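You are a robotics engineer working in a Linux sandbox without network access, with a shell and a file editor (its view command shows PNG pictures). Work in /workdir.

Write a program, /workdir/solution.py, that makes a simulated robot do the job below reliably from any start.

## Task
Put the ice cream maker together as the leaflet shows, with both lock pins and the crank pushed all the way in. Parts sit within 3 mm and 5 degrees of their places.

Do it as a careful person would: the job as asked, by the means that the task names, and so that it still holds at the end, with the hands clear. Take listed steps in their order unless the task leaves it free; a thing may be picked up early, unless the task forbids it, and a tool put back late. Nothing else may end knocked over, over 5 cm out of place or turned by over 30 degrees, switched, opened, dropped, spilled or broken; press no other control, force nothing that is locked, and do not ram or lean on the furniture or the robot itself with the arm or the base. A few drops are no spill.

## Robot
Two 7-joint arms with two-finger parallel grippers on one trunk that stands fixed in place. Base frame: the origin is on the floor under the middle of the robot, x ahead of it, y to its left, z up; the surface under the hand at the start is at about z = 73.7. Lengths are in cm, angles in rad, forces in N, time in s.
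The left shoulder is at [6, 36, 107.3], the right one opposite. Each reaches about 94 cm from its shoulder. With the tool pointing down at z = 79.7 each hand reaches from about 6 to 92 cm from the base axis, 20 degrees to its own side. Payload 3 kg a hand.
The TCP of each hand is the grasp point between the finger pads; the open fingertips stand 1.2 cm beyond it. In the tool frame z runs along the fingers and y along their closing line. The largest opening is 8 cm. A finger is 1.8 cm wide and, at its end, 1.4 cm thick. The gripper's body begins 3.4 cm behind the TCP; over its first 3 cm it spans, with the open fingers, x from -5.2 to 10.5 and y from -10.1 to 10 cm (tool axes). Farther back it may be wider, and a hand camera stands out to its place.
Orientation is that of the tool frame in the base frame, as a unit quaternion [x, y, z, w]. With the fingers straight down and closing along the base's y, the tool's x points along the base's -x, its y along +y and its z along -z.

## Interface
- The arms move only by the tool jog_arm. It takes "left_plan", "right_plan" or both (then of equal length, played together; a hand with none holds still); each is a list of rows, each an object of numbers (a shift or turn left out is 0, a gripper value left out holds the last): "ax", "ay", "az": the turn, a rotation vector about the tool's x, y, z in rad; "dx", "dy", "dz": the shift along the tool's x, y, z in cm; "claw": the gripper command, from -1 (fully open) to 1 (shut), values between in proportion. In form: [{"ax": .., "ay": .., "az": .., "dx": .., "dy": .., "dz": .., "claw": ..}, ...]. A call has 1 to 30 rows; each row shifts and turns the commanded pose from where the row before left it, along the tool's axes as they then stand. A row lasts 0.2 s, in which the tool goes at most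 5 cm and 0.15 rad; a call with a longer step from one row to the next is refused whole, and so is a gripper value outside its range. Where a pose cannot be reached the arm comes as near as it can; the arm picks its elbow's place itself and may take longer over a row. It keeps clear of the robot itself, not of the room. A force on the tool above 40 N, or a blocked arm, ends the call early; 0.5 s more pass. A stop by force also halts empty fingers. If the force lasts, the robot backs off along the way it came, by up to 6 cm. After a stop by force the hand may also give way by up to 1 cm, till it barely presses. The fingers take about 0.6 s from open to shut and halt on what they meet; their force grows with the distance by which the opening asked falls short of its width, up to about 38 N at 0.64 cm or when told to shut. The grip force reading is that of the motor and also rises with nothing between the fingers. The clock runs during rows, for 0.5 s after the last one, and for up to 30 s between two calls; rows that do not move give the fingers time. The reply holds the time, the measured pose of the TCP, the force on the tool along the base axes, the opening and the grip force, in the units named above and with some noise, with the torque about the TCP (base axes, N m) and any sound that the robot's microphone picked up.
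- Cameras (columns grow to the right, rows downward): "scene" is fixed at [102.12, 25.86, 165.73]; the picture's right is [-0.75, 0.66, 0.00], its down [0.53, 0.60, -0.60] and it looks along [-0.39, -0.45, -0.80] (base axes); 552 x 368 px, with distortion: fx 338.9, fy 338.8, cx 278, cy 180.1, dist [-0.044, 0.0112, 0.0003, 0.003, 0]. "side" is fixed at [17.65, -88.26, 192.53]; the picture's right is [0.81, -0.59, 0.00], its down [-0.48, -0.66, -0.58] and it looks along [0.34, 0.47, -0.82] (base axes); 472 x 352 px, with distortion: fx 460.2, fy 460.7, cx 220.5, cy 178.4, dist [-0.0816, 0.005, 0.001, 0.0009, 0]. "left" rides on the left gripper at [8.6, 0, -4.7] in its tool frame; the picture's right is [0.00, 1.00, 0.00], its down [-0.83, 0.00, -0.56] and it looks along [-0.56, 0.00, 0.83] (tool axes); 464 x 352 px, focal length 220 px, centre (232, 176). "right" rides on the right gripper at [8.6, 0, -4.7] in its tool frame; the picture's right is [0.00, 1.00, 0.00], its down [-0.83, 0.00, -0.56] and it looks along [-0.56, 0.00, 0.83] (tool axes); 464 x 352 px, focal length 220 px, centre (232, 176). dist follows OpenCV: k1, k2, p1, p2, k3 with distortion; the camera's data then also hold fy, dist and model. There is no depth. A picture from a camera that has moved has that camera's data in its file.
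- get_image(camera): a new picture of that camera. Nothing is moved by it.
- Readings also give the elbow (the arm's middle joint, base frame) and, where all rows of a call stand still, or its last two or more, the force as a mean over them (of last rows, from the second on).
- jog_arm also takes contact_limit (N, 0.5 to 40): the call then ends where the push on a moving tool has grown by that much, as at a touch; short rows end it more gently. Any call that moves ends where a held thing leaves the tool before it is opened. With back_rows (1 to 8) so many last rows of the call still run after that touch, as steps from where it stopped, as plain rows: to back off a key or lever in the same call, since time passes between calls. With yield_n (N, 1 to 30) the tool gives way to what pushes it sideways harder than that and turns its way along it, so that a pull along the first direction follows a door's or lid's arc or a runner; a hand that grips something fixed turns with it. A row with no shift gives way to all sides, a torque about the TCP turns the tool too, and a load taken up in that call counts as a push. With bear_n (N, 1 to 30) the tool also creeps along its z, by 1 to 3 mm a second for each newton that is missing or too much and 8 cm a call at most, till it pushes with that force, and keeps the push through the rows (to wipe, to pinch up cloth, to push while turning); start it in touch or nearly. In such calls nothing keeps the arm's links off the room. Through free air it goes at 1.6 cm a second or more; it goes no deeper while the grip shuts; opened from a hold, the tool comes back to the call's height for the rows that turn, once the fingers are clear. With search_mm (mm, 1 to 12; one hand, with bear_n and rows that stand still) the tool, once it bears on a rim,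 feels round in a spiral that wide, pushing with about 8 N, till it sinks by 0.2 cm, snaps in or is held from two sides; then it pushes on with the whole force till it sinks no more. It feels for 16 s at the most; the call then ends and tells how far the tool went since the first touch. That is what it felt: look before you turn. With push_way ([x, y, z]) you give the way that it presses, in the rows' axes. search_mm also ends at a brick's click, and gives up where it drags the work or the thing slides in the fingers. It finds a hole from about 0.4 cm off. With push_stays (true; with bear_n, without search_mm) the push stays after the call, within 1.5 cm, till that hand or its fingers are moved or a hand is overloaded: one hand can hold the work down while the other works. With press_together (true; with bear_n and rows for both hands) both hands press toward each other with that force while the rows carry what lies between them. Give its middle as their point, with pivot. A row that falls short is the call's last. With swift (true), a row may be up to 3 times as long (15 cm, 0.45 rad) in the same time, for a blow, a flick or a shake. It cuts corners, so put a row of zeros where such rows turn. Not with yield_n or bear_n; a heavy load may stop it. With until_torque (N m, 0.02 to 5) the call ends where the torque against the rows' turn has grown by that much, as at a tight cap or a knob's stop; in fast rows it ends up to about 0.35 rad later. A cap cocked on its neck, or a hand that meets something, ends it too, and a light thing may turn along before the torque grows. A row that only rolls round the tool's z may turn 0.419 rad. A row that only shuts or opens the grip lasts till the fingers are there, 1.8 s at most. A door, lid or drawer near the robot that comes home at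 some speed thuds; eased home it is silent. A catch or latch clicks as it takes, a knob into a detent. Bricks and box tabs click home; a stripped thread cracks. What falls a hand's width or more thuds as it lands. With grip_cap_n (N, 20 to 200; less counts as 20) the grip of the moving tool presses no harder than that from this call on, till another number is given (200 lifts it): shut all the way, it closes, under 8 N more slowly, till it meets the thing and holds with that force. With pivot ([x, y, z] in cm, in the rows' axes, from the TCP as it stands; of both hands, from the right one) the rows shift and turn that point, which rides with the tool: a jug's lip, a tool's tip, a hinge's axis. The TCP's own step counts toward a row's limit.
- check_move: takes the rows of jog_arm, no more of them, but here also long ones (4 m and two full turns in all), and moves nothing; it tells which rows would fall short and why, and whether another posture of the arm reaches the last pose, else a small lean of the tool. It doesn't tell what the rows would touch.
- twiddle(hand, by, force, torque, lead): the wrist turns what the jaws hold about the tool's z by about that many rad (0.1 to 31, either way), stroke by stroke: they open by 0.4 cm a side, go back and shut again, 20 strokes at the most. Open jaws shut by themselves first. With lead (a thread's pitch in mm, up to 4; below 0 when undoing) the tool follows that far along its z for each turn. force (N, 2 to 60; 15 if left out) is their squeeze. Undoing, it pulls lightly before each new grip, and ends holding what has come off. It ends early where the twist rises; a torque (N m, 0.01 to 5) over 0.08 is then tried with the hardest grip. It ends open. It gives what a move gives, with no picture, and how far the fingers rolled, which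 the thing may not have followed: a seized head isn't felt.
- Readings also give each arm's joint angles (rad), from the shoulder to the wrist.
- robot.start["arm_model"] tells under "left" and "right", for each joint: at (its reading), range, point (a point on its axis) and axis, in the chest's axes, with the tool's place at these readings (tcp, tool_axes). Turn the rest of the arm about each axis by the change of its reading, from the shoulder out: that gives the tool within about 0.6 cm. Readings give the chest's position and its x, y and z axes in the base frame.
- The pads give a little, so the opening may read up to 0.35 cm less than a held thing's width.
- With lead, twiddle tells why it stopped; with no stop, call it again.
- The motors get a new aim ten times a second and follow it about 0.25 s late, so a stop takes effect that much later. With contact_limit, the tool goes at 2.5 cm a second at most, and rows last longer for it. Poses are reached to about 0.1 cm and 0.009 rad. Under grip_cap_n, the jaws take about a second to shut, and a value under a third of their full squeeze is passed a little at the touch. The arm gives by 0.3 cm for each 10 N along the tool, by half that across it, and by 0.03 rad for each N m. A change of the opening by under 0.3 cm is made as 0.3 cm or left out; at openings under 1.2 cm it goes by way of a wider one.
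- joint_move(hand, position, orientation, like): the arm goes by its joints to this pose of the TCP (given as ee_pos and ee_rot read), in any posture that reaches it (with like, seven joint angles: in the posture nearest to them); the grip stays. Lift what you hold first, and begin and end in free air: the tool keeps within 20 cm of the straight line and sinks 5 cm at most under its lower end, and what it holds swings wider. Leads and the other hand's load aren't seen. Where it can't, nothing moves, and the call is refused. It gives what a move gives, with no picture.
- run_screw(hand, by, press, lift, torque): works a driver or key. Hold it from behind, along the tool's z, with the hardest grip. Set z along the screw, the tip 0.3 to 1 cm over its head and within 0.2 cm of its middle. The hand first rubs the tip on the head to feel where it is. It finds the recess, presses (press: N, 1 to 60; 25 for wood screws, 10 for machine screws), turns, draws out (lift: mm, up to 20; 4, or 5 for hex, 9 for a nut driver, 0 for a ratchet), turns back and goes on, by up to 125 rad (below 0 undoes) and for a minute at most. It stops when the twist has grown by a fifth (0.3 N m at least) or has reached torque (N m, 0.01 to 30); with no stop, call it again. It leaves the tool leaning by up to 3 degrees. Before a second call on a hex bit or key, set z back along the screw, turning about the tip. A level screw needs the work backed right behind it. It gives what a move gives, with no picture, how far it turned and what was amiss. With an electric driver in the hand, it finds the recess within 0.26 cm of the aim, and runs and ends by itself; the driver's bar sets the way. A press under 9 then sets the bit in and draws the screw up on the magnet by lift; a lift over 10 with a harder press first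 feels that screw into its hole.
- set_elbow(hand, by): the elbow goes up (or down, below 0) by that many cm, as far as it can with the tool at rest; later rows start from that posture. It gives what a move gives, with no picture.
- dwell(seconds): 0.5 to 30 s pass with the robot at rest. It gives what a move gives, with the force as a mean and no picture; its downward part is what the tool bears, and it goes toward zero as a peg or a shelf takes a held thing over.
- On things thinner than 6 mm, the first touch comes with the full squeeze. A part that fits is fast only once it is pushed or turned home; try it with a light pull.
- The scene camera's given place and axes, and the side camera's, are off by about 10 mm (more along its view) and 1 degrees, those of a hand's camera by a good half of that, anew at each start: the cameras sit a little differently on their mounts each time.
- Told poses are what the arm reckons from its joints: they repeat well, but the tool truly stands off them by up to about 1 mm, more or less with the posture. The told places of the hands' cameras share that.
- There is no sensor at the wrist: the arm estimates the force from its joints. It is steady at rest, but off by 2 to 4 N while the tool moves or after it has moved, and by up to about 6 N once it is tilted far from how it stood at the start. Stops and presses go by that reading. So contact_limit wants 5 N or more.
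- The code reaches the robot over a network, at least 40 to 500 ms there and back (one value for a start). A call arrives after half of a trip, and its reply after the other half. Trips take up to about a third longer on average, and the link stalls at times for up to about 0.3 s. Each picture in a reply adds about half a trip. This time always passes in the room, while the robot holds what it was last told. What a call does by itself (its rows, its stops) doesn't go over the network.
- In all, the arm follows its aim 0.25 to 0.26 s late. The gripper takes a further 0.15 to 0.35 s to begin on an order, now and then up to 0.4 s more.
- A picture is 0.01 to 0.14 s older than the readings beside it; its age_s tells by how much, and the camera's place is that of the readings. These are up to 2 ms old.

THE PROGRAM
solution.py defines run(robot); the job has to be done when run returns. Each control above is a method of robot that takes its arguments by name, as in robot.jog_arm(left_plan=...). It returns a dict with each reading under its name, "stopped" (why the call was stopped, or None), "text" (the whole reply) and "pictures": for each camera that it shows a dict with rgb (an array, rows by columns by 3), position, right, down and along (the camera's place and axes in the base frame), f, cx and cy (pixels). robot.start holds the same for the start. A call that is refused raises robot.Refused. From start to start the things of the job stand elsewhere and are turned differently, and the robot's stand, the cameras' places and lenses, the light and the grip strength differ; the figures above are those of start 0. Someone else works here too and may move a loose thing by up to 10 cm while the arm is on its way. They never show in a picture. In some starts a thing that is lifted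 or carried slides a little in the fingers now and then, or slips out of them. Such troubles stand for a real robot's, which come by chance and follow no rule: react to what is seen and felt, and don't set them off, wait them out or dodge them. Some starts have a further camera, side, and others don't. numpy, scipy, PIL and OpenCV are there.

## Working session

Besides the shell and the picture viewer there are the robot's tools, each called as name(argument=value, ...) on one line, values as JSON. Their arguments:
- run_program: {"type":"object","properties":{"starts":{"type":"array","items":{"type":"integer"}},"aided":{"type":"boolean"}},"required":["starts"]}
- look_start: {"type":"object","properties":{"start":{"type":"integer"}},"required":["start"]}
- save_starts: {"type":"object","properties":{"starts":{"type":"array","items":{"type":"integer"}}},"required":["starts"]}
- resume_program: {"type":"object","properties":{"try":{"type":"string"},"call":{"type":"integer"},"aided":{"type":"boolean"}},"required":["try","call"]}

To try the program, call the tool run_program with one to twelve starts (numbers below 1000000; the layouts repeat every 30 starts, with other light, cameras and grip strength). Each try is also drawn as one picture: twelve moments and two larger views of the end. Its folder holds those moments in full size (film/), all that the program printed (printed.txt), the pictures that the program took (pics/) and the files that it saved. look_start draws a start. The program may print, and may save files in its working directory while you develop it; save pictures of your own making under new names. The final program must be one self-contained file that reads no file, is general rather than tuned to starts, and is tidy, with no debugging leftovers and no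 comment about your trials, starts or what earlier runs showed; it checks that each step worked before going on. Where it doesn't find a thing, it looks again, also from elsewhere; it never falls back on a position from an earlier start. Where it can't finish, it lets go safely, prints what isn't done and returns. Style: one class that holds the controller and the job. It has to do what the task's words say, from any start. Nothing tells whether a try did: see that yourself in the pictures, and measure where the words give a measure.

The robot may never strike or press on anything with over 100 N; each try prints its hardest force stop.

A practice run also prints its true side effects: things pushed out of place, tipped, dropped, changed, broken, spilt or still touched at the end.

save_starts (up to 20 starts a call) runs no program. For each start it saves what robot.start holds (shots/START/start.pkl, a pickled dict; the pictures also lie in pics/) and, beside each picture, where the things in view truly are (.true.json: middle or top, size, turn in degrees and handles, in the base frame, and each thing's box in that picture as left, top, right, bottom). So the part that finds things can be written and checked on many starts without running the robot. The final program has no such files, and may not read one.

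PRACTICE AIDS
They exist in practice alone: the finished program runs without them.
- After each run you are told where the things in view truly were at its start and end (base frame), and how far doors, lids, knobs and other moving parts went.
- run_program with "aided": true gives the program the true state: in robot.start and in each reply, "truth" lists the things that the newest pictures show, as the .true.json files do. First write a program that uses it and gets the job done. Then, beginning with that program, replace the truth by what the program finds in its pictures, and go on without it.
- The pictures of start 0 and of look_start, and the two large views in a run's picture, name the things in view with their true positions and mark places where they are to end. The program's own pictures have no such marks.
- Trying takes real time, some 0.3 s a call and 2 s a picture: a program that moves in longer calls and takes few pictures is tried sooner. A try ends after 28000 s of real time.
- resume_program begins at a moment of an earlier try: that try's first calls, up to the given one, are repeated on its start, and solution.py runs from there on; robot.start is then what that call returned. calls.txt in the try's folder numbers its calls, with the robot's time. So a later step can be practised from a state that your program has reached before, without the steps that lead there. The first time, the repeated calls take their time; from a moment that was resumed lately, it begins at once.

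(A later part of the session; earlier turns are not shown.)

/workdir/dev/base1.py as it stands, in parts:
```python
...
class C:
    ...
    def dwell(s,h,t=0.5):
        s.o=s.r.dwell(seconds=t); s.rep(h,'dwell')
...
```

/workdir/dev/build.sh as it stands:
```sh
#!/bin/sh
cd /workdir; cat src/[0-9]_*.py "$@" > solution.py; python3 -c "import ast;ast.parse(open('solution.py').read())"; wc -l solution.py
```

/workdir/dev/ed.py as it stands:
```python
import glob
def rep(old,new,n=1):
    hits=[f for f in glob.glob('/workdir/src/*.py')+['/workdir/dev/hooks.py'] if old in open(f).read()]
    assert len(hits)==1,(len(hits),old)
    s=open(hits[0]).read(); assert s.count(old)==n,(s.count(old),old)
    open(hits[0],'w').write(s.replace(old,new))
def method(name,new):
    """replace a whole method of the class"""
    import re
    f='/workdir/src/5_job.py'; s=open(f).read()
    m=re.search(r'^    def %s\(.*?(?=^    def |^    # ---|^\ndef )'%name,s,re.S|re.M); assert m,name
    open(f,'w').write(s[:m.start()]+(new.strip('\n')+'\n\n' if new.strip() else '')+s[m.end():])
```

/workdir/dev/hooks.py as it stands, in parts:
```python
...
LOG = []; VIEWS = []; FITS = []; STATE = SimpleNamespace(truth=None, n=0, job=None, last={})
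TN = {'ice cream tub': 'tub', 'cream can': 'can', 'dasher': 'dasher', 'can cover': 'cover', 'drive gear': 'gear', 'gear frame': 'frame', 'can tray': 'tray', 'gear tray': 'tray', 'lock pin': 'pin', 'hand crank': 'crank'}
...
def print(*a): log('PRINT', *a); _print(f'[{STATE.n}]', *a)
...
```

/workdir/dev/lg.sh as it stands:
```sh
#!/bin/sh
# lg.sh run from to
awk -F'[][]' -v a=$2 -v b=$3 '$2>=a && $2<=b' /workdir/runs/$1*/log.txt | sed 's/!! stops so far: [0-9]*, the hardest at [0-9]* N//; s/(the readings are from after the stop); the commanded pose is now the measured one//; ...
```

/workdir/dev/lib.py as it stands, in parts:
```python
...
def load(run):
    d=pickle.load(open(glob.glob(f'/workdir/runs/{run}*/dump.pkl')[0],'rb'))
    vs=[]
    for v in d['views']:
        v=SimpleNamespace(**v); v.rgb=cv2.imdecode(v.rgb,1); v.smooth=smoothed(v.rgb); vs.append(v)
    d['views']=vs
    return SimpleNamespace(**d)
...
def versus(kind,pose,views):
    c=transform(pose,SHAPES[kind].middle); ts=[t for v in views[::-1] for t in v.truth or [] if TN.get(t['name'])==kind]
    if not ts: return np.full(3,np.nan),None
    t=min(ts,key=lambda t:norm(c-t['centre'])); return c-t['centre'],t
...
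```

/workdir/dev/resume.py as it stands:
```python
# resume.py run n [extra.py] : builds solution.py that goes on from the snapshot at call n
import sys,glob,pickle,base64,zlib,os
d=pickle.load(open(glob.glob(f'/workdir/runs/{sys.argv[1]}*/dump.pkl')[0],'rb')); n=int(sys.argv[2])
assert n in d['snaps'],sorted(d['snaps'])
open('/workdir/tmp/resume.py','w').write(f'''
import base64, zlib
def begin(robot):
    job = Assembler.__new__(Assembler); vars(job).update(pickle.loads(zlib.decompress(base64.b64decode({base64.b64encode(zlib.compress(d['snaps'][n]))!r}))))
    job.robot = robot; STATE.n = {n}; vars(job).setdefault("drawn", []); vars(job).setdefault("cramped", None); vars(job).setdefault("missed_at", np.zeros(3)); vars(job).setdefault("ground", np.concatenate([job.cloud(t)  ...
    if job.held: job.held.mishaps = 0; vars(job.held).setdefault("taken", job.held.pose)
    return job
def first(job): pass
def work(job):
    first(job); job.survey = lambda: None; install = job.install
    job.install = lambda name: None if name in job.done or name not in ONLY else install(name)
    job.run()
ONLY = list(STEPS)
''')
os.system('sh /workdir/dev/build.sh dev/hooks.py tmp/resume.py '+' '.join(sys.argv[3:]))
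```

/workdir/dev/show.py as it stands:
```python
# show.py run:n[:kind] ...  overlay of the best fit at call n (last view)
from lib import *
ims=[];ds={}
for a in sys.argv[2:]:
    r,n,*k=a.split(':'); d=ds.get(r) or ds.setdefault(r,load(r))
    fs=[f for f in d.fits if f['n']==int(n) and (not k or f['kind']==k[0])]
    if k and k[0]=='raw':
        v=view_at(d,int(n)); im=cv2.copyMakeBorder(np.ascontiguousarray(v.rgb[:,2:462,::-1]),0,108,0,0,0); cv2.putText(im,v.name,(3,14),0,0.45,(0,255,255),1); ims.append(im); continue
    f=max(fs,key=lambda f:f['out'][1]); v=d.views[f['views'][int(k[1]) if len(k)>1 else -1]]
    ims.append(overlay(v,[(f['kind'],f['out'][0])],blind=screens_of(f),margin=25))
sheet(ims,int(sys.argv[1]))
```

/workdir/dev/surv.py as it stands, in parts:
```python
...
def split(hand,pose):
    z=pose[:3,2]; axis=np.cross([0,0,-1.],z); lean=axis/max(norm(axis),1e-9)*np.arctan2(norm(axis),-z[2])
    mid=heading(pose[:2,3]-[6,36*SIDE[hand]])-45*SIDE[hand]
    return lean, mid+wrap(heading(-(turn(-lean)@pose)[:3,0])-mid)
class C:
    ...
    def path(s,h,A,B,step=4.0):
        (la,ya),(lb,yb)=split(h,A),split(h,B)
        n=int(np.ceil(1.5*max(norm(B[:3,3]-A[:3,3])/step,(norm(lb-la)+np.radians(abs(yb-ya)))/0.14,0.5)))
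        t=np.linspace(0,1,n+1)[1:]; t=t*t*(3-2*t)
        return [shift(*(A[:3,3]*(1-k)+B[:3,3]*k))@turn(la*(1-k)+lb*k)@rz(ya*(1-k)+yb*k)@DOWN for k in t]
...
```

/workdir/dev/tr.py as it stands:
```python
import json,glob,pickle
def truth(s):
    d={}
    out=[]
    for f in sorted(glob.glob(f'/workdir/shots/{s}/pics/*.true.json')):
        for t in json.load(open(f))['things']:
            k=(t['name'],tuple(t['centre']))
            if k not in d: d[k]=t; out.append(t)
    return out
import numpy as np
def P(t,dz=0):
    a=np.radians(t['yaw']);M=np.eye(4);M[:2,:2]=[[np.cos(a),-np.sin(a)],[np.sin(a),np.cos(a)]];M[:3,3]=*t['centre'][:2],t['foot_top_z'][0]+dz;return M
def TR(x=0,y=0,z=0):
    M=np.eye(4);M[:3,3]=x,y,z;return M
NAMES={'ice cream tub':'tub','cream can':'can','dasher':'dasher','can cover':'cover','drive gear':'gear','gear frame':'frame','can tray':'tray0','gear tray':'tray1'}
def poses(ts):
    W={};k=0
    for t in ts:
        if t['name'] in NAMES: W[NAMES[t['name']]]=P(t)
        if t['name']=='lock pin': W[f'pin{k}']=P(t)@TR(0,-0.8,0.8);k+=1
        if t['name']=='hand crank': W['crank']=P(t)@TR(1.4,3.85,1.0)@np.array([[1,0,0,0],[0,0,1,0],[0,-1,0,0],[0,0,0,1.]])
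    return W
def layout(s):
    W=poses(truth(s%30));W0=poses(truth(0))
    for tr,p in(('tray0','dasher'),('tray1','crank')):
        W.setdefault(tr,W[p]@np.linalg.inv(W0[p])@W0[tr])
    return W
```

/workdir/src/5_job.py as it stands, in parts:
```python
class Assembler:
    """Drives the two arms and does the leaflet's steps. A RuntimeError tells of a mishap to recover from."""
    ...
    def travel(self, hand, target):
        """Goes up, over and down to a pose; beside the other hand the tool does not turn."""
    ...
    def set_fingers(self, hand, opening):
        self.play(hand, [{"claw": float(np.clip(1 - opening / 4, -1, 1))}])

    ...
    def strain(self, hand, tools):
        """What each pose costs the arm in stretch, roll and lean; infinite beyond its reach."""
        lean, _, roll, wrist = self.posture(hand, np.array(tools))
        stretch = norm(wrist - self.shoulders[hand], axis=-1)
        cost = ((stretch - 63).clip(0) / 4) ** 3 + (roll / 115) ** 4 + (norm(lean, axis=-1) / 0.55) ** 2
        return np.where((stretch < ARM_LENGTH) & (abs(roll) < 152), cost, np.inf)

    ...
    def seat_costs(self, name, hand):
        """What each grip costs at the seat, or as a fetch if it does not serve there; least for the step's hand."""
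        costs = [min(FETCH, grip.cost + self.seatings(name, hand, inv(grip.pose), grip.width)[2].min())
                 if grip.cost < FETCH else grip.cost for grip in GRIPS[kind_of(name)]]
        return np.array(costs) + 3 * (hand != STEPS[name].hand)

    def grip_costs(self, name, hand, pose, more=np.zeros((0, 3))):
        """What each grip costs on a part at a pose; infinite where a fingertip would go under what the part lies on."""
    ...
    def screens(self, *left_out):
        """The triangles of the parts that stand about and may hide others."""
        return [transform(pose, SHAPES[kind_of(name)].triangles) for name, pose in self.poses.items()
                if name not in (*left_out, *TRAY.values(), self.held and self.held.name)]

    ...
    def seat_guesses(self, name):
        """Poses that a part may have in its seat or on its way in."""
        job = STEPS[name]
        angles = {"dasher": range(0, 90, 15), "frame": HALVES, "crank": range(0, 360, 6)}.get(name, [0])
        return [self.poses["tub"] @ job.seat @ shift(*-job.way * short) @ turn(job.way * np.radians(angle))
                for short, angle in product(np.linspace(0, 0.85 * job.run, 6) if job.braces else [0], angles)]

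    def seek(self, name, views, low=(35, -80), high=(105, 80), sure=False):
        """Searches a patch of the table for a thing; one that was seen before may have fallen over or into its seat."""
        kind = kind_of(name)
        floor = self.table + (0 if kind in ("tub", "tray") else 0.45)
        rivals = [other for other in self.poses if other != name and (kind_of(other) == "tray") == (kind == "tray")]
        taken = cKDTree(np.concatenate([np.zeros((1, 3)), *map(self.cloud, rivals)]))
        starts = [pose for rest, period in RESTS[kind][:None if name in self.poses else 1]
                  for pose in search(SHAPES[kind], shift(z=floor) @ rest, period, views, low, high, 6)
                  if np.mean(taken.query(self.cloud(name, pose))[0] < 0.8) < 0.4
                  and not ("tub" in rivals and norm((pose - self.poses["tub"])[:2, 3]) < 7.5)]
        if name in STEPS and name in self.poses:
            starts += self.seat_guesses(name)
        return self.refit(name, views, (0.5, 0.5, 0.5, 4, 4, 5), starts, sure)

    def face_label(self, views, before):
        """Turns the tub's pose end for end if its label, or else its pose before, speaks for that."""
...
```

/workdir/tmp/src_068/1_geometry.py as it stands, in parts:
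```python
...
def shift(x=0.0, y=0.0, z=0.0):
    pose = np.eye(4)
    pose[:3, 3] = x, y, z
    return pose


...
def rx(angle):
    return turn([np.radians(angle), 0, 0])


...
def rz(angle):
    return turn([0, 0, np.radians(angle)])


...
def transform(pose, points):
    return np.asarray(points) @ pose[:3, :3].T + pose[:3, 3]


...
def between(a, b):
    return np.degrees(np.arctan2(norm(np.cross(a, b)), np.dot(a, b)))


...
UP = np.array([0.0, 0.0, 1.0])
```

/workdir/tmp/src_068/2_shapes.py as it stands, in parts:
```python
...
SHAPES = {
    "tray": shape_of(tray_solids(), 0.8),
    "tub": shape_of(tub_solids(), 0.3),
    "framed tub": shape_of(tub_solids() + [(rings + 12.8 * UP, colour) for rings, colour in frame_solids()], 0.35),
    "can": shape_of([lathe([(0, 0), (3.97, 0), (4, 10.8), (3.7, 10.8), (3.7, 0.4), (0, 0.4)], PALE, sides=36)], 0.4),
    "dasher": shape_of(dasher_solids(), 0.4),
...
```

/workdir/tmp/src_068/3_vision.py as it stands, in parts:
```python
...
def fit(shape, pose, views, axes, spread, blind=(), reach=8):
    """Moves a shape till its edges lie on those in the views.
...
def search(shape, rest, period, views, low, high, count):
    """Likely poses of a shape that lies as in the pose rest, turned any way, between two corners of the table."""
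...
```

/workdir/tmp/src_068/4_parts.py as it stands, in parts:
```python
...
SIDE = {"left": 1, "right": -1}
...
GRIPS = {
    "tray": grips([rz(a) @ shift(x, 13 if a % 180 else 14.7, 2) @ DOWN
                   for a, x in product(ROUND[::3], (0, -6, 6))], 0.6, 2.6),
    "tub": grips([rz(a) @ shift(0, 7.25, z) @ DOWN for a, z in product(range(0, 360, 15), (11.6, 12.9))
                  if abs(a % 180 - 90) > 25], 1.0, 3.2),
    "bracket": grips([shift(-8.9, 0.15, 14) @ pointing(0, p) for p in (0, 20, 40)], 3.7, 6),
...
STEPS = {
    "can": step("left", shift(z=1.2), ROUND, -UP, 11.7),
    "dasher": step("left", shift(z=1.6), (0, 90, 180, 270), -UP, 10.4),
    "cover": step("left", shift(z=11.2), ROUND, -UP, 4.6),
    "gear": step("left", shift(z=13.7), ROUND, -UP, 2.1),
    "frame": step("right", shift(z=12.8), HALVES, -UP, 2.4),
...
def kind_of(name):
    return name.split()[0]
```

```bash
cd /workdir && sh dev/lg.sh 068_start430 180 235 200; cd dev; python3 show.py 3 068_start430:198:raw 068_start430:200:raw 068_start430:209:raw 068_start430:211:raw 068_start430:214:raw 068_start430:216:raw
```

```text
[180] . l lower_in>release>move 4 t 400.7 [64.95 8. 91.81] F [0. 1. 0.] w 1.76 0.1 j 0.2 
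[181] . l inspect>look_at>travel>move 11 t 403.6 [ 63.96 9.29 100.14] F [ 0. 1. -0.] w 1.76 0.0 j 0.2 
[183] . l inspect>look_at>travel>move 13 t 407.3 [ 63.27 8.13 100.02] F [-1. 1. -0.] w 1.76 0.0 j 0.1 
[184] refit ok tub n=1 v=2 share 0.42 moved 0.12 err [-0.02 -0.08 -0.11] yaw -0.4 tilt 0.0/0
[184] refit ok dasher n=7 v=2 share 0.42 moved 0.12 err [ 0.05 0.09 -0.01] yaw 90.5 tilt 0.5/0
[184] INSPECT dasher True [0.08 0.07 0.52] [0.05 0.07 0.08]
[184] ATTEMPT cover t=407.3
[185] . l locate>look_at>travel>move 16 t 412.6 [75.79 50.35 96.1 ] F [-1. -0. 0.] w 1.76 0.1 j -0.1 
[187] . l locate>look_at>travel>move 12 t 416.0 [76.7 45.62 96.16] F [-1. 1. 0.] w 1.76 0.1 j -0.2 
[188] refit ok cover n=1 v=2 share 0.60 moved 0.07 err [-0.03 0.01 -0.01] yaw -142.0 tilt 1.3/0
[189] grip cover left [0. 0. 2.76] lean [ -0. -11. 0.] roll 35 strain 0.2
[190] . l pick>take_hold>set_fingers 1 t 421.7 [76.7 45.63 96.16] F [-1. 1. 0.] w 4.97 0.0 j -0.2 
[191] . l pick>take_hold>travel>move 11 t 424.6 [80.17 48.99 96.11] F [-0. -1. 0.] w 4.97 0.1 j -0.1 
[192] refit ok cover n=1 v=1 share 0.59 moved 0.04 err [-0.05 0.05 -0.01] yaw -141.9 tilt 1.4/0
[193] . l pick>take_hold>move 6 t 426.9 [80.41 48.97 80.45] F [ 0. -1. 1.] w 4.97 0.0 j -0.0 
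[194] refit ok cover n=1 v=1 share 0.57 moved 0.04 err [-0.05 0.01 -0.03] yaw -142.3 tilt 0.9/0
[195] . l pick>take_hold>settle>move 1 t 428.1 [80.47 48.97 80.52] F [ 1. -1. 0.] w 4.97 0.0 j -0.0 
[196] . l pick>take_hold>creep 15 t 431.9 [81.26 48.93 76.61] F [ 0. -1. 1.] w 4.97 0.0 j -0.0 {'cl': 7} 
[197] . l pick>take_hold>set_fingers 1 t 433.7 [81.26 48.93 76.61] F [ 0. -1. 1.] w 2.23 25.9 j -0.0 
[198] . l pick>move 5 t 435.4 [81.23 48.94 79.52] F [-0. -0. -1.] w 2.23 25.6 j -0.0 
[199] . l pick>move 8 t 437.7 [81.34 48.87 97.57] F [-1. -0. -0.] w 2.23 25.9 j -0.1 
[200] held cover n=27 v=1 share 0.54 moved 0.22 err [-0.05 0.05 0.04] yaw -142.5 tilt 0.5/0 inhand [ 0.52 -0.01 2.72] short 10.49 askew 0
[200] SEAT
[202] . l lower_in>aim>travel>move 23 t 443.2 [61.82 10.38 97.19] F [1. 1. 0.] w 0.0 19.7 j 0.4 !! stopped in row 20 (left hand): the held thing left the tool; the commanded pose is now the measured o
[202] PRINT cover: the cover slipped out of the fingers
[204] . l work>recover>move 1 t 445.8 [61.82 10.38 97.19] F [1. 1. 0.] w 0.0 20.2 j 0.4 
[205] . r work>recover>move 1 t 446.7 [ 38.06 -42. 111.26] F [-3. 2. -0.] w 7.99 0.2 j 0.1 
[206] . l recover>park>travel>move 21 t 451.6 [ 38.03 41.97 111.1 ] F [ 0. 0. -0.] w 0.0 20.2 j 0.2 
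[207] . l locate>look_at>travel>move 15 t 455.3 [ 61.49 11.75 101.64] F [-0. 1. -0.] w 0.0 20.4 j 0.5 
[209] . l locate>look_at>travel>move 13 t 459.0 [ 60.02 8.1 101.93] F [-0. 2. -0.] w 0.0 19.7 j 0.5 
[210] refit ok tub n=1 v=2 share 0.34 moved 0.04 err [-0.01 -0.09 -0.15] yaw -0.2 tilt 0.0/0
[210] ATTEMPT cover t=459.0
[211] . l locate>look_at>travel>move 13 t 463.1 [59.91 12.51 96.04] F [-1. 0. -0.] w 0.0 20.4 j 0.5 
[213] . l locate>look_at>travel>move 13 t 466.7 [58.98 10.34 96.09] F [-0. 2. -0.] w 0.0 20.0 j 0.5 
[214] refit FAIL cover n=1 v=2 share 0.12 moved 0.35 err [ -1.51 -0.17 -12.95] yaw -43.9 tilt 0.1/37
[214] refit FAIL cover n=5 v=2 share 0.18 moved 0.49 err [ 1.84 -2.49 -2.77] yaw -81.1 tilt 4.3/37
[215] . l locate>look_at>travel>move 15 t 471.0 [ 64.81 48.25 105.49] F [-1. -0. -1.] w 0.0 20.0 j 0.2 
[217] . l locate>look_at>travel>move 13 t 474.6 [ 66.01 39.69 105.5 ] F [-0. 2. -2.] w 0.0 20.2 j 0.2 
[219] . l locate>look_at>travel>move 20 t 479.6 [ 58.61 15.77 112.85] F [-0. 2. -1.] w 0.0 20.0 j 0.5 
[221] . l locate>look_at>travel>move 13 t 483.2 [ 54.89 8.1 112.72] F [-0. 2. -0.] w 0.0 19.8 j 0.5 
[223] . l locate>look_at>park>travel>move 14 t 487.1 [ 38.03 42.09 111.07] F [-0. -0. 0.] w 0.0 20.0 j 0.0 
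[224] . r locate>look_at>travel>move 18 t 491.4 [ 55.04 5.97 112.6 ] F [-3. 0. -2.] w 7.99 0.0 j 0.7 
[226] . r locate>look_at>travel>move 13 t 495.2 [ 60.22 -0.82 112.71] F [-4. 2. -1.] w 7.99 0.0 j 0.8 
[228] . r locate>look_at>travel>move 18 t 499.8 [ 64.19 -17.2 105.44] F [-1. 3. -0.] w 7.99 0.0 j 0.6 
[230] . r locate>look_at>travel>move 13 t 503.4 [ 66.28 -25.44 105.51] F [-3. 3. 0.] w 7.99 0.0 j 0.6 
[231] refit FAIL cover n=7 v=10 share 0.24 moved 0.42 err [ 1.77 -2.46 -2.7 ] yaw -79.0 tilt 4.5/37
[231] PRINT cover: the cover is nowhere to be seen
[233] . l work>recover>move 1 t 509.9 [ 38.04 42.07 111.08] F [-0. 1. 0.] w 0.0 19.8 j 0.0 
[234] . r work>recover>move 1 t 510.8 [ 66.28 -25.43 105.51] F [-3. 3. 0.] w 7.99 0.1 j 0.6 
[235] . r recover>park>travel>move 13 t 514.0 [ 38.05 -42.1 111.19] F [-2. 2. -0.] w 7.99 0.0 j 0.3 
```

View /workdir/tmp/a.png

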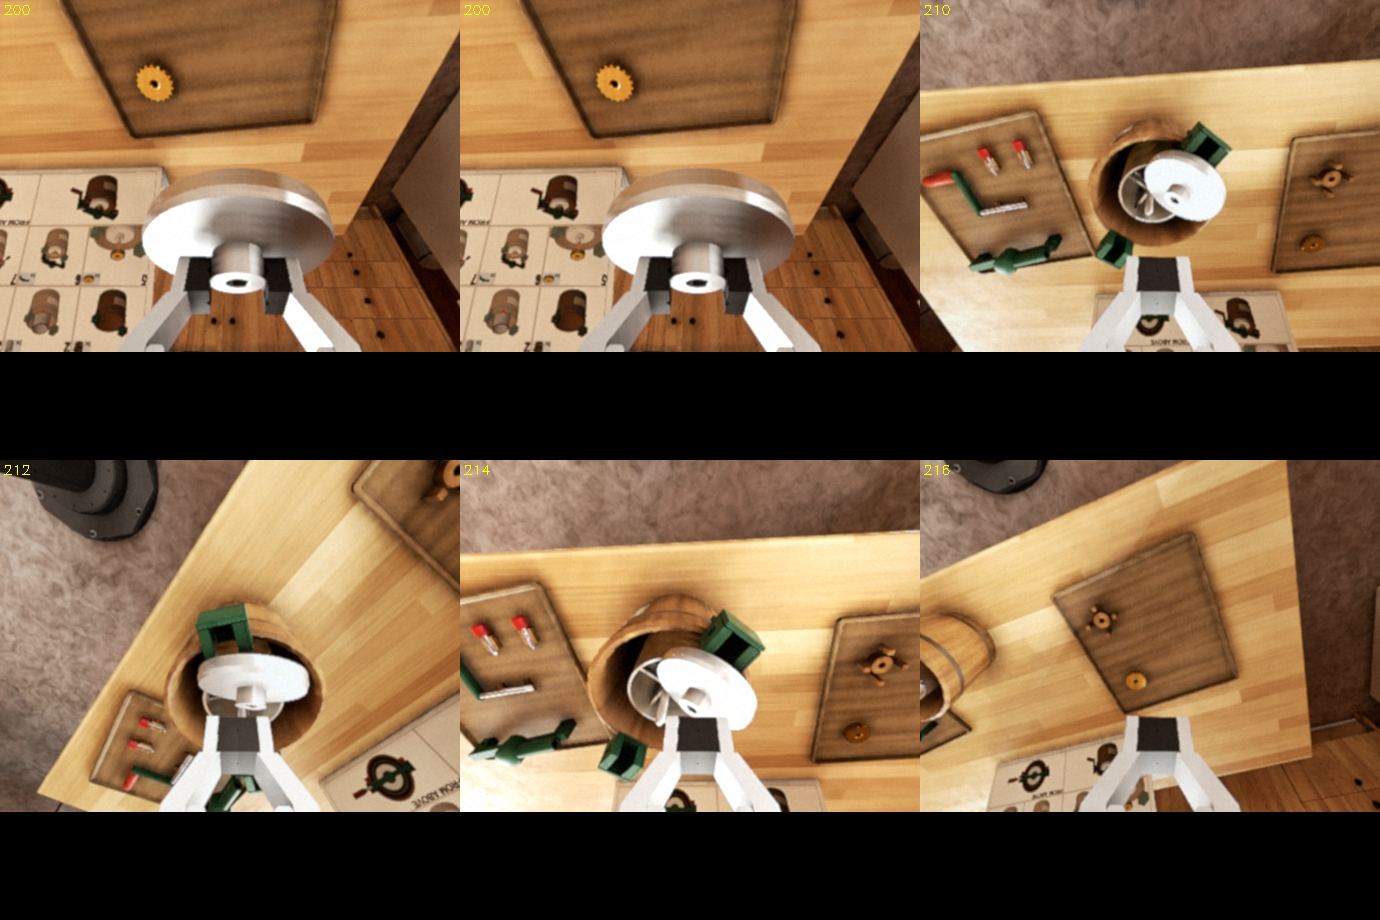

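```bash
cd /workdir && ls tmp/x*.py; cat tmp/x2.py | head -30; grep -h "slipped out" runs/03[4-9]*/log.txt runs/04[0-6]*/log.txt runs/06[58]*/log.txt -B1 | grep -v "^--" | paste - - | sed -E 's/^\[[0-9]+\] +\. . ([a-z_>]*) .*PRINT ([a-z 0-9]*):.*/\2 \1/' | sort | uniq -c; sed -n 243,258p src/5_job.py
```

```text
tmp/x.py
tmp/x0.py
tmp/x1.py
tmp/x2.py
tmp/x3.py
_aim = Assembler.aim
def aim(s, name, seat):
    _aim(s, name, seat); s.settle('right', shift(*s.poses['tub'][:3, :3] @ ERR) @ s.tool('right'))
Assembler.aim = aim
Assembler.hang_crank = lambda s: True
ERR = (0, 0.85, 0.1)
      1 can lower_in>feel
      1 can pick>move
      2 cover lower_in>aim>travel>move
      6 cover pick>move
      3 crank pick>move
      1 dasher lower_in>feel
      3 dasher pick>move
      1 frame pick>move
      3 gear pick>move
      4 pin 1 pick>move
      2 pin 2 pick>move
      1 pin 2 push_in>draw_back>move
        least = [(self.strain(hand, place @ holds) + onward).min() for place in places]
        for i in np.argsort(costs + least)[:25]:
            totals[i] = costs[i] + min(60, (self.grip_costs(name, hand, places[i]) + onward).min())
        return totals

    def choose_grip(self, name):
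        """The hand and the grip that serve best both where the part lies and at its seat, or None."""
        choices, pose = GRIPS[kind_of(name)], self.poses[name]
        costs = {hand: self.grip_costs(name, hand, pose) + self.seat_costs(name, hand) for hand in SIDE}
        for hand in sorted(SIDE, key=lambda hand: costs[hand].min()):
            self.park(OTHER[hand])
            best = self.cheapest(hand, [pose @ grip.pose for grip in choices], costs[hand])
            if best is not None:
                return hand, choices[best]
        return None
```

```bash
cd /workdir/dev && cat > askew.py <<'EOF'
from lib import *
def job_at(d,n):
    job=Assembler.__new__(Assembler); vars(job).update(pickle.loads(d.snaps[n])); return job
if __name__=='__main__':
    d=load(sys.argv[1]); job=job_at(d,int(sys.argv[2])); name=sys.argv[3]
    views=[v for v in d.views if int(v.name)>int(sys.argv[2])][:10]
    shape=SHAPES[kind_of(name)]; c=job.poses['tub'][:3,3]; out=[]
    t=time.time()
    for vs in (views[:2],views):
      out=[]
      for rise,tilt in product(range(-1,5),range(0,61,15)):
        rest=shift(z=c[2]+transform(STEPS[name].seat,shape.middle)[2]+rise)@rx(tilt)@shift(*-shape.middle)
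        for p in search(shape,rest,360,vs,c[:2]-7,c[:2]+7,1):
            q,s=fit(shape,p,vs,shift(*transform(p,shape.middle)),(0.5,0.5,0.5,6,6,6),job.screens(name),5)
            e,tr_=versus(name,q,vs); out.append((round(s,2),rise,tilt,e,round(between(q[:3,2],UP)),tr_['tilt'],versus(name,p,vs)[0]))
      print(time.time()-t)
      for o in sorted(out,key=lambda o:-o[0])[:6]: print(*o)
EOF
python3 askew.py 068_start430 210 cover; grep -l "cover lower_in\|PRINT cover: the cover slipped" ../runs/03[4-9]*/log.txt ../runs/04[0-6]*/log.txt | while read f; do grep -H -B1 "PRINT cover: the cover slipped" $f | grep travel | cut -c1-150; done
```

```text
11.356404066085815
0.59 1 30 [ 0.02 -0.01  0.04] 36 37 [ 1.04 -0.29 -1.38]
0.59 2 30 [ 0.01 -0.    0.05] 36 37 [ 0.29  0.21 -0.38]
0.59 2 45 [ 0.01 -0.    0.05] 36 37 [ 0.04  0.21 -0.38]
0.59 3 30 [ 0.   -0.    0.07] 36 37 [-0.21  0.21  0.62]
0.46 1 45 [ 0.04  0.07 -0.17] 38 37 [ 0.54  0.21 -1.38]
0.28 1 0 [ 0.78 -1.92 -1.15] 8 37 [ 0.79 -2.04 -1.38]
35.54580473899841
0.59 1 30 [ 0.06 -0.03 -0.01] 35 37 [ 0.54  0.21 -1.38]
0.59 1 45 [ 0.06 -0.03 -0.02] 35 37 [ 0.54  0.46 -1.38]
0.59 2 30 [ 0.06 -0.04 -0.01] 35 37 [ 0.29  0.21 -0.38]
0.59 2 45 [ 0.06 -0.03 -0.01] 35 37 [ 0.04  0.21 -0.38]
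0.59 3 30 [ 0.05 -0.04  0.  ] 35 37 [-0.21 -0.04  0.62]
0.59 3 45 [ 0.05 -0.04  0.  ] 35 37 [-0.21 -0.29  0.62]
../runs/041_start320/log.txt-[145]    . l lower_in>aim>travel>move 22 t 301.7 [66.59 33.17 98.37] F [ 0. -1.  0.] w 0.0 22.6 j 1.0   !! heard: thud | 
```

```bash
cd /workdir && cat > tmp/e.py <<'EOF'
import sys; sys.path.insert(0,'dev')
from ed import *
rep('''    def seek(self, name, views, low=(35, -80), high=(105, 80), sure=False):
''','''    def askew_guesses(self, name, views):
        """Poses that a part may have if it fell onto the tub or into it."""
        shape, tub = SHAPES[kind_of(name)], self.poses["tub"]
        level = transform(tub @ STEPS[name].seat, shape.middle)[2]
        tilts = range(-80, 81, 20) if name == "frame" else range(0, 81, 20)
        return [pose for rise, tilt in product((-1, 0.5, 2, 3.5), tilts)
                for pose in search(shape, shift(z=level + rise) @ rx(tilt) @ shift(*-shape.middle), 360, views,
                                   tub[:2, 3] - 7, tub[:2, 3] + 7, 1)]

    def seek(self, name, views, low=(35, -80), high=(105, 80), sure=False):
''')
rep('''            starts += self.seat_guesses(name)
        return''','''            starts += self.seat_guesses(name)
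            if not sure and not STEPS[name].braces:
                starts += self.askew_guesses(name, views)
        return''')
EOF
python3 tmp/e.py; cat > tmp/x2.py <<'EOF'
_aim = Assembler.aim
def aim(s, name, seat):
    if not DROPS: return _aim(s, name, seat)
    job, hand = STEPS[name], s.held.hand
    s.travel(hand, shift(*DROPS.pop(0), 4) @ s.poses["tub"] @ shift(*-job.way * (job.run + 1.5)) @ seat @ inv(s.held.pose))
    s.set_fingers(hand, s.held.width + 1.5); s.robot.dwell(seconds=1); s.readings = s.robot.jog_arm(**{hand + '_plan': [{'dz': -4.0}, {'claw': 1.0}]}); verdict(s.robot); s.set_fingers(hand, 0)
Assembler.aim = aim
_verdict = verdict
def verdict(robot):
    ts = robot.get_image(camera='scene').get('truth')
    tub = next(t for t in ts if t['name'] == 'ice cream tub'); T = inv(shift(*tub['centre']) @ rz(tub['yaw']))
    print('AT ' + '; '.join(f"{TN[t['name']][:3]} {transform(T, t['centre']).round(1)} {t['tilt']}" for t in ts if TN.get(t['name'], 'tub') in ONLY))
EOF
cat > tmp/x3.py <<'EOF'
ONLY = ['cover']; DROPS = [(2.5, 1), (-1, -1.2)]
EOF
python3 dev/resume.py 068_start430 210 tmp/x2.py tmp/x3.py
```

```text
1749 solution.py
```

resume_program(try="068_start430", call=210, aided=true)

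```text
start 430: the program ran to its end; ended at 1298 s after 321 calls; force stops 0; side effects: none; picture: runs/069_start430/film.png
truly, at the start (base frame, cm): ice cream tub middle [79.3, 14.1, 80.8], turned 26.0 degrees; cream can middle [66.7, 47.5, 79.2], turned 8.0 degrees; dasher middle [67.7, 37.6, 80.9], turned -84.0 degrees; can cover middle [81.3, 48.9, 75.1], turned 142.0 degrees; drive gear middle [82.1, 39.2, 74.4], turned -84.0 degrees; gear frame middle [83.6, -18.9, 76.7], turned 107.0 degrees; lock pin middle [63.6, -13.0, 74.6], turned -78.0 degrees; lock pin middle [64.8, -18.8, 74.6], turned -78.0 degrees; hand crank middle [70.5, -22.6, 74.8], turned -78.0 degrees; gear tray middle [73.8, -19.5, 74.0], turned -78.0 degrees
truly, at the end (base frame, cm): ice cream tub middle [64.9, 8.1, 80.8], turned -36.0 degrees; cream can middle [64.8, 7.9, 79.8], turned 31.0 degrees; dasher middle [64.9, 7.9, 81.9], turned -126.0 degrees; can cover middle [69.4, 10.2, 81.3], turned -45.0 degrees; drive gear middle [82.1, 39.2, 74.4], turned -84.0 degrees; gear frame middle [83.6, -18.9, 76.7], turned 107.0 degrees; lock pin middle [63.6, -13.0, 74.6], turned -78.0 degrees; lock pin middle [64.8, -18.8, 74.6], turned -78.0 degrees; hand crank middle [70.5, -22.6, 74.8], turned -78.0 degrees
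[256] AT cov [2.4 4.3 0.5] 88
[257] cover: the cover slipped out of the fingers
[287] cover: the cover is nowhere to be seen
[317] cover: the cover is nowhere to be seen
[346] cover: the cover is nowhere to be seen
[377] cover: the cover is nowhere to be seen
[406] cover: the cover is nowhere to be seen
[436] cover: the cover is nowhere to be seen
[465] cover: the cover is nowhere to be seen
[496] cover: the cover is nowhere to be seen
[525] cover: the cover is nowhere to be seen
[525] Stopped: the cover could not be fitted. Not done: cover, gear, frame, pin 1, pin 2, crank
[530] AT cov [2.4 4.3 0.5] 88
cpu 213 pics 123 done 2 MB 314
```

```bash
cd /workdir && sh dev/lg.sh 069_start430 231 258 170 | grep -v "look_at"; cd dev; python3 show.py 3 069_start430:263:raw 069_start430:265:raw 069_start430:275:raw 069_start430:277:raw 069_start430:281:raw 069_start430:283:raw
```

```text
[231] refit ok cover n=27 v=10 share 0.62 moved 1.28 err [ 0.03 -0.05 -0.01] yaw -17.1 tilt 35.3/37
[236] refit ok cover n=1 v=2 share 0.62 moved 0.05 err [ 0.01 -0.01 0.04] yaw -16.9 tilt 34.3/37
[237] grip cover left [0. 0. 2.86] lean [11. 9. -0.] roll 6 strain 0.2
[238] . l pick>take_hold>set_fingers 1 t 539.1 [ 59.94 10.68 105.44] F [-1. 1. -0.] w 5.04 0.0 j 0.3 
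[239] . l pick>take_hold>travel>move 17 t 543.2 [64.32 9.02 96.09] F [-1. 2. 1.] w 5.04 0.1 j 0.4 
[240] refit ok cover n=1 v=1 share 0.64 moved 0.08 err [0.02 0.05 0.08] yaw -16.0 tilt 35.1/37
[241] . l pick>take_hold>move 1 t 544.5 [64.26 9.23 93.23] F [-0. 0. 0.] w 5.04 0.1 j 0.4 
[242] refit ok cover n=1 v=1 share 0.66 moved 0.04 err [0.02 0.06 0.1 ] yaw -15.7 tilt 35.8/37
[243] . l pick>take_hold>settle>move 1 t 545.8 [64.34 9.27 93.05] F [-0. 1. 0.] w 5.04 0.0 j 0.4 
[244] . l pick>take_hold>settle 1 t 546.7 [64.4 9.29 93.16] F [-1. 1. 0.] w 5.04 0.0 j 0.4 
[245] . l pick>take_hold>settle 1 t 547.8 [64.33 9.15 93.15] F [-0. 1. 0.] w 5.04 0.0 j 0.4 
[246] . l pick>take_hold>creep 15 t 551.5 [63.71 10.07 89.33] F [-0. 1. -1.] w 5.04 0.0 j 0.4 {'cl': 7} 
[247] . l pick>take_hold>set_fingers 1 t 553.0 [63.7 10.05 89.3 ] F [-1. 1. 0.] w 2.23 26.1 j 0.4 
[248] . l pick>move 5 t 554.7 [63.7 10.1 92.29] F [-0. 1. -2.] w 2.23 26.2 j 0.4 
[249] . l pick>move 4 t 556.2 [63.65 10.08 99.58] F [ 0. 1. -2.] w 2.23 25.7 j 0.4 
[250] held cover n=1 v=1 share 0.61 moved 0.08 err [0.02 0.12 0.03] yaw -15.5 tilt 36.3/37 inhand [1.03 0.02 2.74] short 12.95 askew 36
[250] SEAT
[252] . l lower_in>aim>travel>move 15 t 560.4 [67.41 9.01 97.27] F [ 0. 0. -0.] w 2.23 26.1 j 0.7 
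[253] . l lower_in>aim>set_fingers 1 t 561.8 [67.41 9. 97.26] F [0. 0. 0.] w 3.74 0.1 j 0.7 
[255] . l <lambda>>lower_in>aim 2 t 565.0 [ 67.59 10.37 100.99] F [1. 1. 0.] w 0.0 17.5 j 0.7 
[256] PRINT AT cov [2.4 4.3 0.5] 88
[257] . l lower_in>aim>set_fingers 1 t 566.2 [ 67.59 10.37 100.98] F [1. 1. 0.] w 0.0 17.4 j 0.7 
[257] PRINT cover: the cover slipped out of the fingers
```

View /workdir/tmp/a.png

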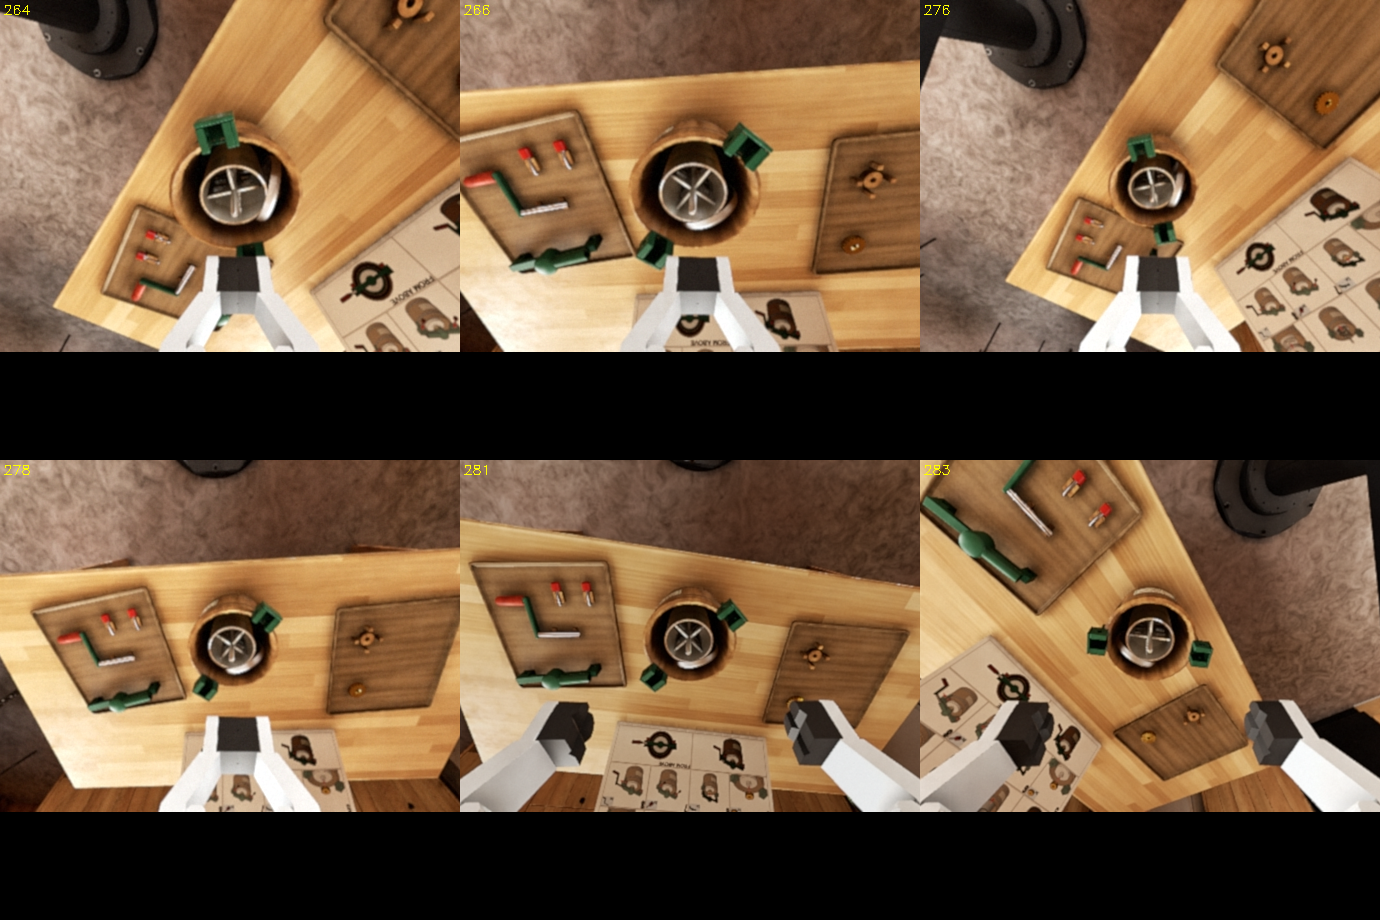

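```bash
cd /workdir && grep "SEAT\|ATTEMPT" runs/068_start435/log.txt | tr '\n' ' '; sed -i 's/    if not DROPS: return/    if not DROPS: return/' tmp/x2.py; cat >> tmp/x2.py <<'EOF'
_rec = Assembler.recover
def recover(s):
    P = [l.split('PRINT')[1] for l in LOG if 'PRINT' in l]
    if len(P) > 1 and P[-1] == P[-2] and 'slipped' not in P[-1]: s.withdraw = lambda: None; raise KeyError('twice')
    _rec(s)
Assembler.recover = recover
EOF
echo "ONLY = ['can']; DROPS = [(1.5, 0.5), (-1, 3.5), (0, -6)]" > tmp/x3.py; python3 dev/resume.py 068_start435 $(grep "SEAT" runs/068_start435/log.txt | sed -n '1s/^\[\([0-9]*\)\].*/\1/p') tmp/x2.py tmp/x3.py
```

```text
[32] ATTEMPT can t=66.0 [65]   SEAT [83] ATTEMPT dasher t=186.1 [99]   SEAT [116] ATTEMPT cover t=233.8 [132]   SEAT [148] ATTEMPT gear t=284.9 [165]   SEAT [183] ATTEMPT frame t=337.8 [201]   SEAT [218] ATTEMPT pin 1 t=402.0 [234]   SEAT [267] ATTEMPT pin 2 t=489.8 [284]   SEAT [317] ATTEMPT crank t=578.2 [333]   SEAT 1755 solution.py
```

resume_program(try="068_start435", call=65, aided=true)

```text
start 435: the program ran to its end; ended at 205 s after 28 calls; force stops 0; side effects: none; picture: runs/070_start435/film.png
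truly, at the start (base frame, cm): ice cream tub middle [80.6, 0.2, 80.7], turned 79.0 degrees; cream can middle [66.4, 35.1, 79.1], turned 5.0 degrees; dasher middle [64.7, 25.9, 80.8], turned -86.0 degrees; can cover middle [80.9, 38.0, 74.9], turned -54.0 degrees; drive gear middle [79.1, 27.0, 74.3], turned -86.0 degrees; gear frame middle [85.4, -33.9, 76.6], turned -87.0 degrees; lock pin middle [71.6, -19.1, 74.5], turned -101.0 degrees; lock pin middle [70.4, -25.0, 74.5], turned -101.0 degrees; hand crank middle [74.2, -30.6, 74.7], turned -101.0 degrees; gear tray middle [78.5, -29.1, 73.8], turned -101.0 degrees; can tray middle [71.7, 32.9, 74.5], turned -86.0 degrees
truly, at the end (base frame, cm): ice cream tub middle [64.3, 4.5, 80.7], turned -45.0 degrees; cream can middle [64.4, 4.4, 79.7], turned 76.0 degrees; dasher middle [64.7, 25.9, 80.8], turned -86.0 degrees; can cover middle [80.9, 38.0, 74.9], turned -54.0 degrees; drive gear middle [79.1, 27.0, 74.3], turned -86.0 degrees; gear frame middle [85.4, -33.9, 76.6], turned -87.0 degrees; lock pin middle [71.6, -19.1, 74.5], turned -101.0 degrees; lock pin middle [70.4, -25.0, 74.5], turned -101.0 degrees; hand crank middle [74.2, -30.6, 74.7], turned -101.0 degrees
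[71] AT can [ 0.1  0.  -1. ] 0
[72] can: the can slipped out of the fingers
[92] AT can [ 0.1  0.  -1. ] 0
cpu 2 pics 6 done 1 MB 246
```

```bash
cd /workdir && echo "ONLY = ['dasher']; DROPS = [(0.8, 0.3), (-1, 2.5), (0, -5)]" > tmp/x3.py; python3 dev/resume.py 068_start435 99 tmp/x2.py tmp/x3.py
```

```text
1755 solution.py
```

resume_program(try="068_start435", call=99, aided=true)

```text
start 435: the program ran to its end; ended at 427 s after 84 calls; force stops 0; side effects: none; picture: runs/071_start435/film.png
truly, at the start (base frame, cm): ice cream tub middle [80.6, 0.2, 80.7], turned 79.0 degrees; cream can middle [66.4, 35.1, 79.1], turned 5.0 degrees; dasher middle [64.7, 25.9, 80.8], turned -86.0 degrees; can cover middle [80.9, 38.0, 74.9], turned -54.0 degrees; drive gear middle [79.1, 27.0, 74.3], turned -86.0 degrees; gear frame middle [85.4, -33.9, 76.6], turned -87.0 degrees; lock pin middle [71.6, -19.1, 74.5], turned -101.0 degrees; lock pin middle [70.4, -25.0, 74.5], turned -101.0 degrees; hand crank middle [74.2, -30.6, 74.7], turned -101.0 degrees; gear tray middle [78.5, -29.1, 73.8], turned -101.0 degrees; can tray middle [71.7, 32.9, 74.5], turned -86.0 degrees
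truly, at the end (base frame, cm): ice cream tub middle [64.4, 4.5, 80.7], turned -45.0 degrees; cream can middle [64.5, 4.6, 79.7], turned 48.0 degrees; dasher middle [60.9, 4.9, 86.4], turned -28.0 degrees; can cover middle [80.9, 38.0, 74.9], turned -54.0 degrees; drive gear middle [79.1, 27.0, 74.3], turned -86.0 degrees; gear frame middle [85.4, -33.9, 76.6], turned -87.0 degrees; lock pin middle [71.6, -19.1, 74.5], turned -101.0 degrees; lock pin middle [70.4, -25.0, 74.5], turned -101.0 degrees; hand crank middle [74.2, -30.6, 74.7], turned -101.0 degrees
[105] AT das [-2.8 -2.2  5.7] 90
[106] dasher: the dasher slipped out of the fingers
[135] dasher: the dasher is nowhere to be seen
[171] dasher: no hand could get at the dasher
[183] dasher: no hand could get at the dasher
                                                          ^^^^^^^^^^^^^^^^^^^^^^^
KeyError: 'twice'

cpu 87 pics 30 done 1 MB 349
```

```bash
cd /workdir && echo "ONLY = ['frame']; DROPS = [(0.8, 0.3), (-1, 2.5), (0, -5)]" > tmp/x3.py; python3 dev/resume.py 068_start435 201 tmp/x2.py tmp/x3.py
```

```text
1755 solution.py
```

resume_program(try="068_start435", call=201, aided=true)

```text
start 435: the program ran to its end; ended at 469 s after 42 calls; force stops 0; side effects: none; picture: runs/072_start435/film.png
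truly, at the start (base frame, cm): ice cream tub middle [80.6, 0.2, 80.7], turned 79.0 degrees; cream can middle [66.4, 35.1, 79.1], turned 5.0 degrees; dasher middle [64.7, 25.9, 80.8], turned -86.0 degrees; can cover middle [80.9, 38.0, 74.9], turned -54.0 degrees; drive gear middle [79.1, 27.0, 74.3], turned -86.0 degrees; gear frame middle [85.4, -33.9, 76.6], turned -87.0 degrees; lock pin middle [71.6, -19.1, 74.5], turned -101.0 degrees; lock pin middle [70.4, -25.0, 74.5], turned -101.0 degrees; hand crank middle [74.2, -30.6, 74.7], turned -101.0 degrees; gear tray middle [78.5, -29.1, 73.8], turned -101.0 degrees; can tray middle [71.7, 32.9, 74.5], turned -86.0 degrees
truly, at the end (base frame, cm): ice cream tub middle [64.4, 4.5, 80.7], turned -45.0 degrees; cream can middle [64.4, 4.5, 79.7], turned 48.0 degrees; dasher middle [64.4, 4.5, 81.8], turned -135.0 degrees; can cover middle [64.4, 4.5, 85.5], turned -130.0 degrees; drive gear middle [64.4, 4.6, 87.4], turned -134.0 degrees; gear frame middle [64.8, 3.9, 90.0], turned -46.0 degrees; lock pin middle [71.6, -19.1, 74.5], turned -101.0 degrees; lock pin middle [70.4, -25.0, 74.5], turned -101.0 degrees; hand crank middle [74.2, -30.6, 74.7], turned -101.0 degrees
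[207] AT fra [ 0.7 -0.1  9.3] 8
[208] frame: the frame slipped out of the fingers
[227] frame: no hand could get at the frame
[243] frame: no hand could get at the frame
                                                          ^^^^^^^^^^^^^^^^^^^^^^^
KeyError: 'twice'

cpu 15 pics 12 done 4 MB 264
```

```bash
cd /workdir && grep -v "  \. " runs/072_start435/log.txt | cut -c1-170 | head -20; grep -v "  \. " runs/071_start435/log.txt | cut -c1-170 | head -24; cd dev; cat > ../tmp/t.py <<'EOF'
import sys; sys.path.insert(0,'/workdir/dev')
from askew import *
for run,name in (('072','frame'),('071','dasher')):
    d=load(run); job=job_at(d,max(d.snaps)); pose=job.poses[name]; print(inv(job.poses['tub'])@pose)
    for hand in SIDE:
        G=GRIPS[name]; st=job.strain(hand,[pose@g.pose for g in G]); gc=job.grip_costs(name,hand,pose); sc=job.seat_costs(name,hand)
        print(hand,(st<np.inf).sum(),(gc<np.inf).sum(),np.sort(gc+sc)[:5])
EOF
python3 ../tmp/t.py
```

```text
[201] ATTEMPT frame t=369.7
[201]   SEAT
[207] PRINT AT fra [ 0.7 -0.1  9.3] 8
[208] PRINT frame: the frame slipped out of the fingers
[217]   refit ok tub n=1 v=2 share 0.34 moved 0.06 err [-0.03  0.01 -0.18] yaw 0.1 tilt 0.0/0
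[217] ATTEMPT frame t=399.9
[221]   refit FAIL frame n=1 v=2 share 0.02 moved 0.24 err [ -1.45   1.41 -13.5 ] yaw 46.6 tilt 1.1/8
[221]   refit ok frame n=29 v=2 share 0.42 moved 0.24 err [  8.98   4.83 -13.45] yaw -171.2 tilt 0.8/8
[225]   refit ok frame n=1 v=2 share 0.27 moved 0.56 err [  8.6    5.24 -13.47] yaw -170.4 tilt 0.7/8
[227] UNWIND right [-2.361, 1.052, 2.41, 2.592, -0.627, 1.487, 0.421] [-0.166, -0.744, -0.016, 2.641, -0.017, 1.241, -0.175] []
[227]   grip frame None
[227] PRINT frame: no hand could get at the frame
[234]   refit ok tub n=1 v=2 share 0.33 moved 0.02 err [-0.03 -0.   -0.19] yaw 0.2 tilt 0.0/0
[234] ATTEMPT frame t=442.8
[238]   refit FAIL frame n=1 v=2 share 0.25 moved 0.77 err [  9.01   4.61 -13.46] yaw -172.8 tilt 1.2/8
[238]   refit ok frame n=32 v=2 share 0.49 moved 0.15 err [  7.52   7.9  -14.92] yaw 4.8 tilt 69.9/8
[242]   refit ok frame n=1 v=2 share 0.60 moved 0.30 err [  7.46   7.6  -14.96] yaw 4.4 tilt 69.8/8
[243]   grip frame None
[243] PRINT frame: no hand could get at the frame
[243] Traceback (most recent call last):
[99] ATTEMPT dasher t=208.9
[99]   SEAT
[105] PRINT AT das [-2.8 -2.2  5.7] 90
[106] PRINT dasher: the dasher slipped out of the fingers
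[114]   refit ok tub n=1 v=2 share 0.43 moved 0.01 err [-0.04  0.01 -0.13] yaw 0.3 tilt 0.0/0
[114] ATTEMPT dasher t=231.7
[118]   refit FAIL dasher n=1 v=2 share 0.11 moved 0.65 err [ 4.22 -0.85 -5.58] yaw 28.2 tilt 0.7/90
[118]   refit FAIL dasher n=6 v=2 share 0.15 moved 0.76 err [ 3.55 -0.89 -4.32] yaw -77.0 tilt 2.6/90
[135]   refit FAIL dasher n=36 v=10 share 0.29 moved 0.69 err [-0.56 -1.84 -1.3 ] yaw -89.7 tilt 17.6/90
[135] PRINT dasher: the dasher is nowhere to be seen
[143]   refit ok tub n=1 v=2 share 0.42 moved 0.04 err [-0.02 -0.01 -0.1 ] yaw 0.3 tilt 0.0/0
[143] ATTEMPT dasher t=316.3
[147]   refit FAIL dasher n=1 v=2 share 0.12 moved 0.39 err [ 3.96  0.09 -5.57] yaw 29.2 tilt 0.5/90
[147]   refit FAIL dasher n=6 v=2 share 0.16 moved 0.62 err [ 3.7  -0.29 -4.41] yaw -76.2 tilt 5.3/90
[164]   refit ok dasher n=35 v=10 share 0.34 moved 0.55 err [ 1.22 -3.02 -5.97] yaw -96.4 tilt 20.0/90
[166] UNWIND right [-0.922, -0.911, 0.59, 2.615, 0.464, 1.363, -0.637] [-0.349, -0.75, 0.136, 2.639, 0.094, 1.243, -0.281] []
[170]   refit ok dasher n=1 v=2 share 0.41 moved 0.38 err [ 0.96 -2.87 -5.93] yaw -91.0 tilt 20.2/90
[171]   grip dasher None
[171] PRINT dasher: no hand could get at the dasher
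[178]   refit ok tub n=1 v=2 share 0.41 moved 0.03 err [-0.01  0.   -0.12] yaw 0.1 tilt 0.0/0
[178] ATTEMPT dasher t=415.1
[182]   refit ok dasher n=1 v=2 share 0.40 moved 0.95 err [ 1.6  -2.73 -5.92] yaw -88.9 tilt 23.6/90
[183]   grip dasher None
[183] PRINT dasher: no hand could get at the dasher
[[-0.99  0.15 -0.01  3.18]
 [-0.15 -0.99 -0.    9.65]
 [-0.01  0.    1.    0.7 ]
 [ 0.    0.    0.    1.  ]]
left 146 0 [inf inf inf inf inf]
right 96 0 [inf inf inf inf inf]
[[ 0.27  0.9  -0.33  2.27]
 [-0.96  0.25 -0.11 -2.73]
 [-0.02  0.34  0.94  0.81]
 [ 0.    0.    0.    1.  ]]
left 73 0 [inf inf inf inf inf]
right 68 0 [inf inf inf inf inf]
```

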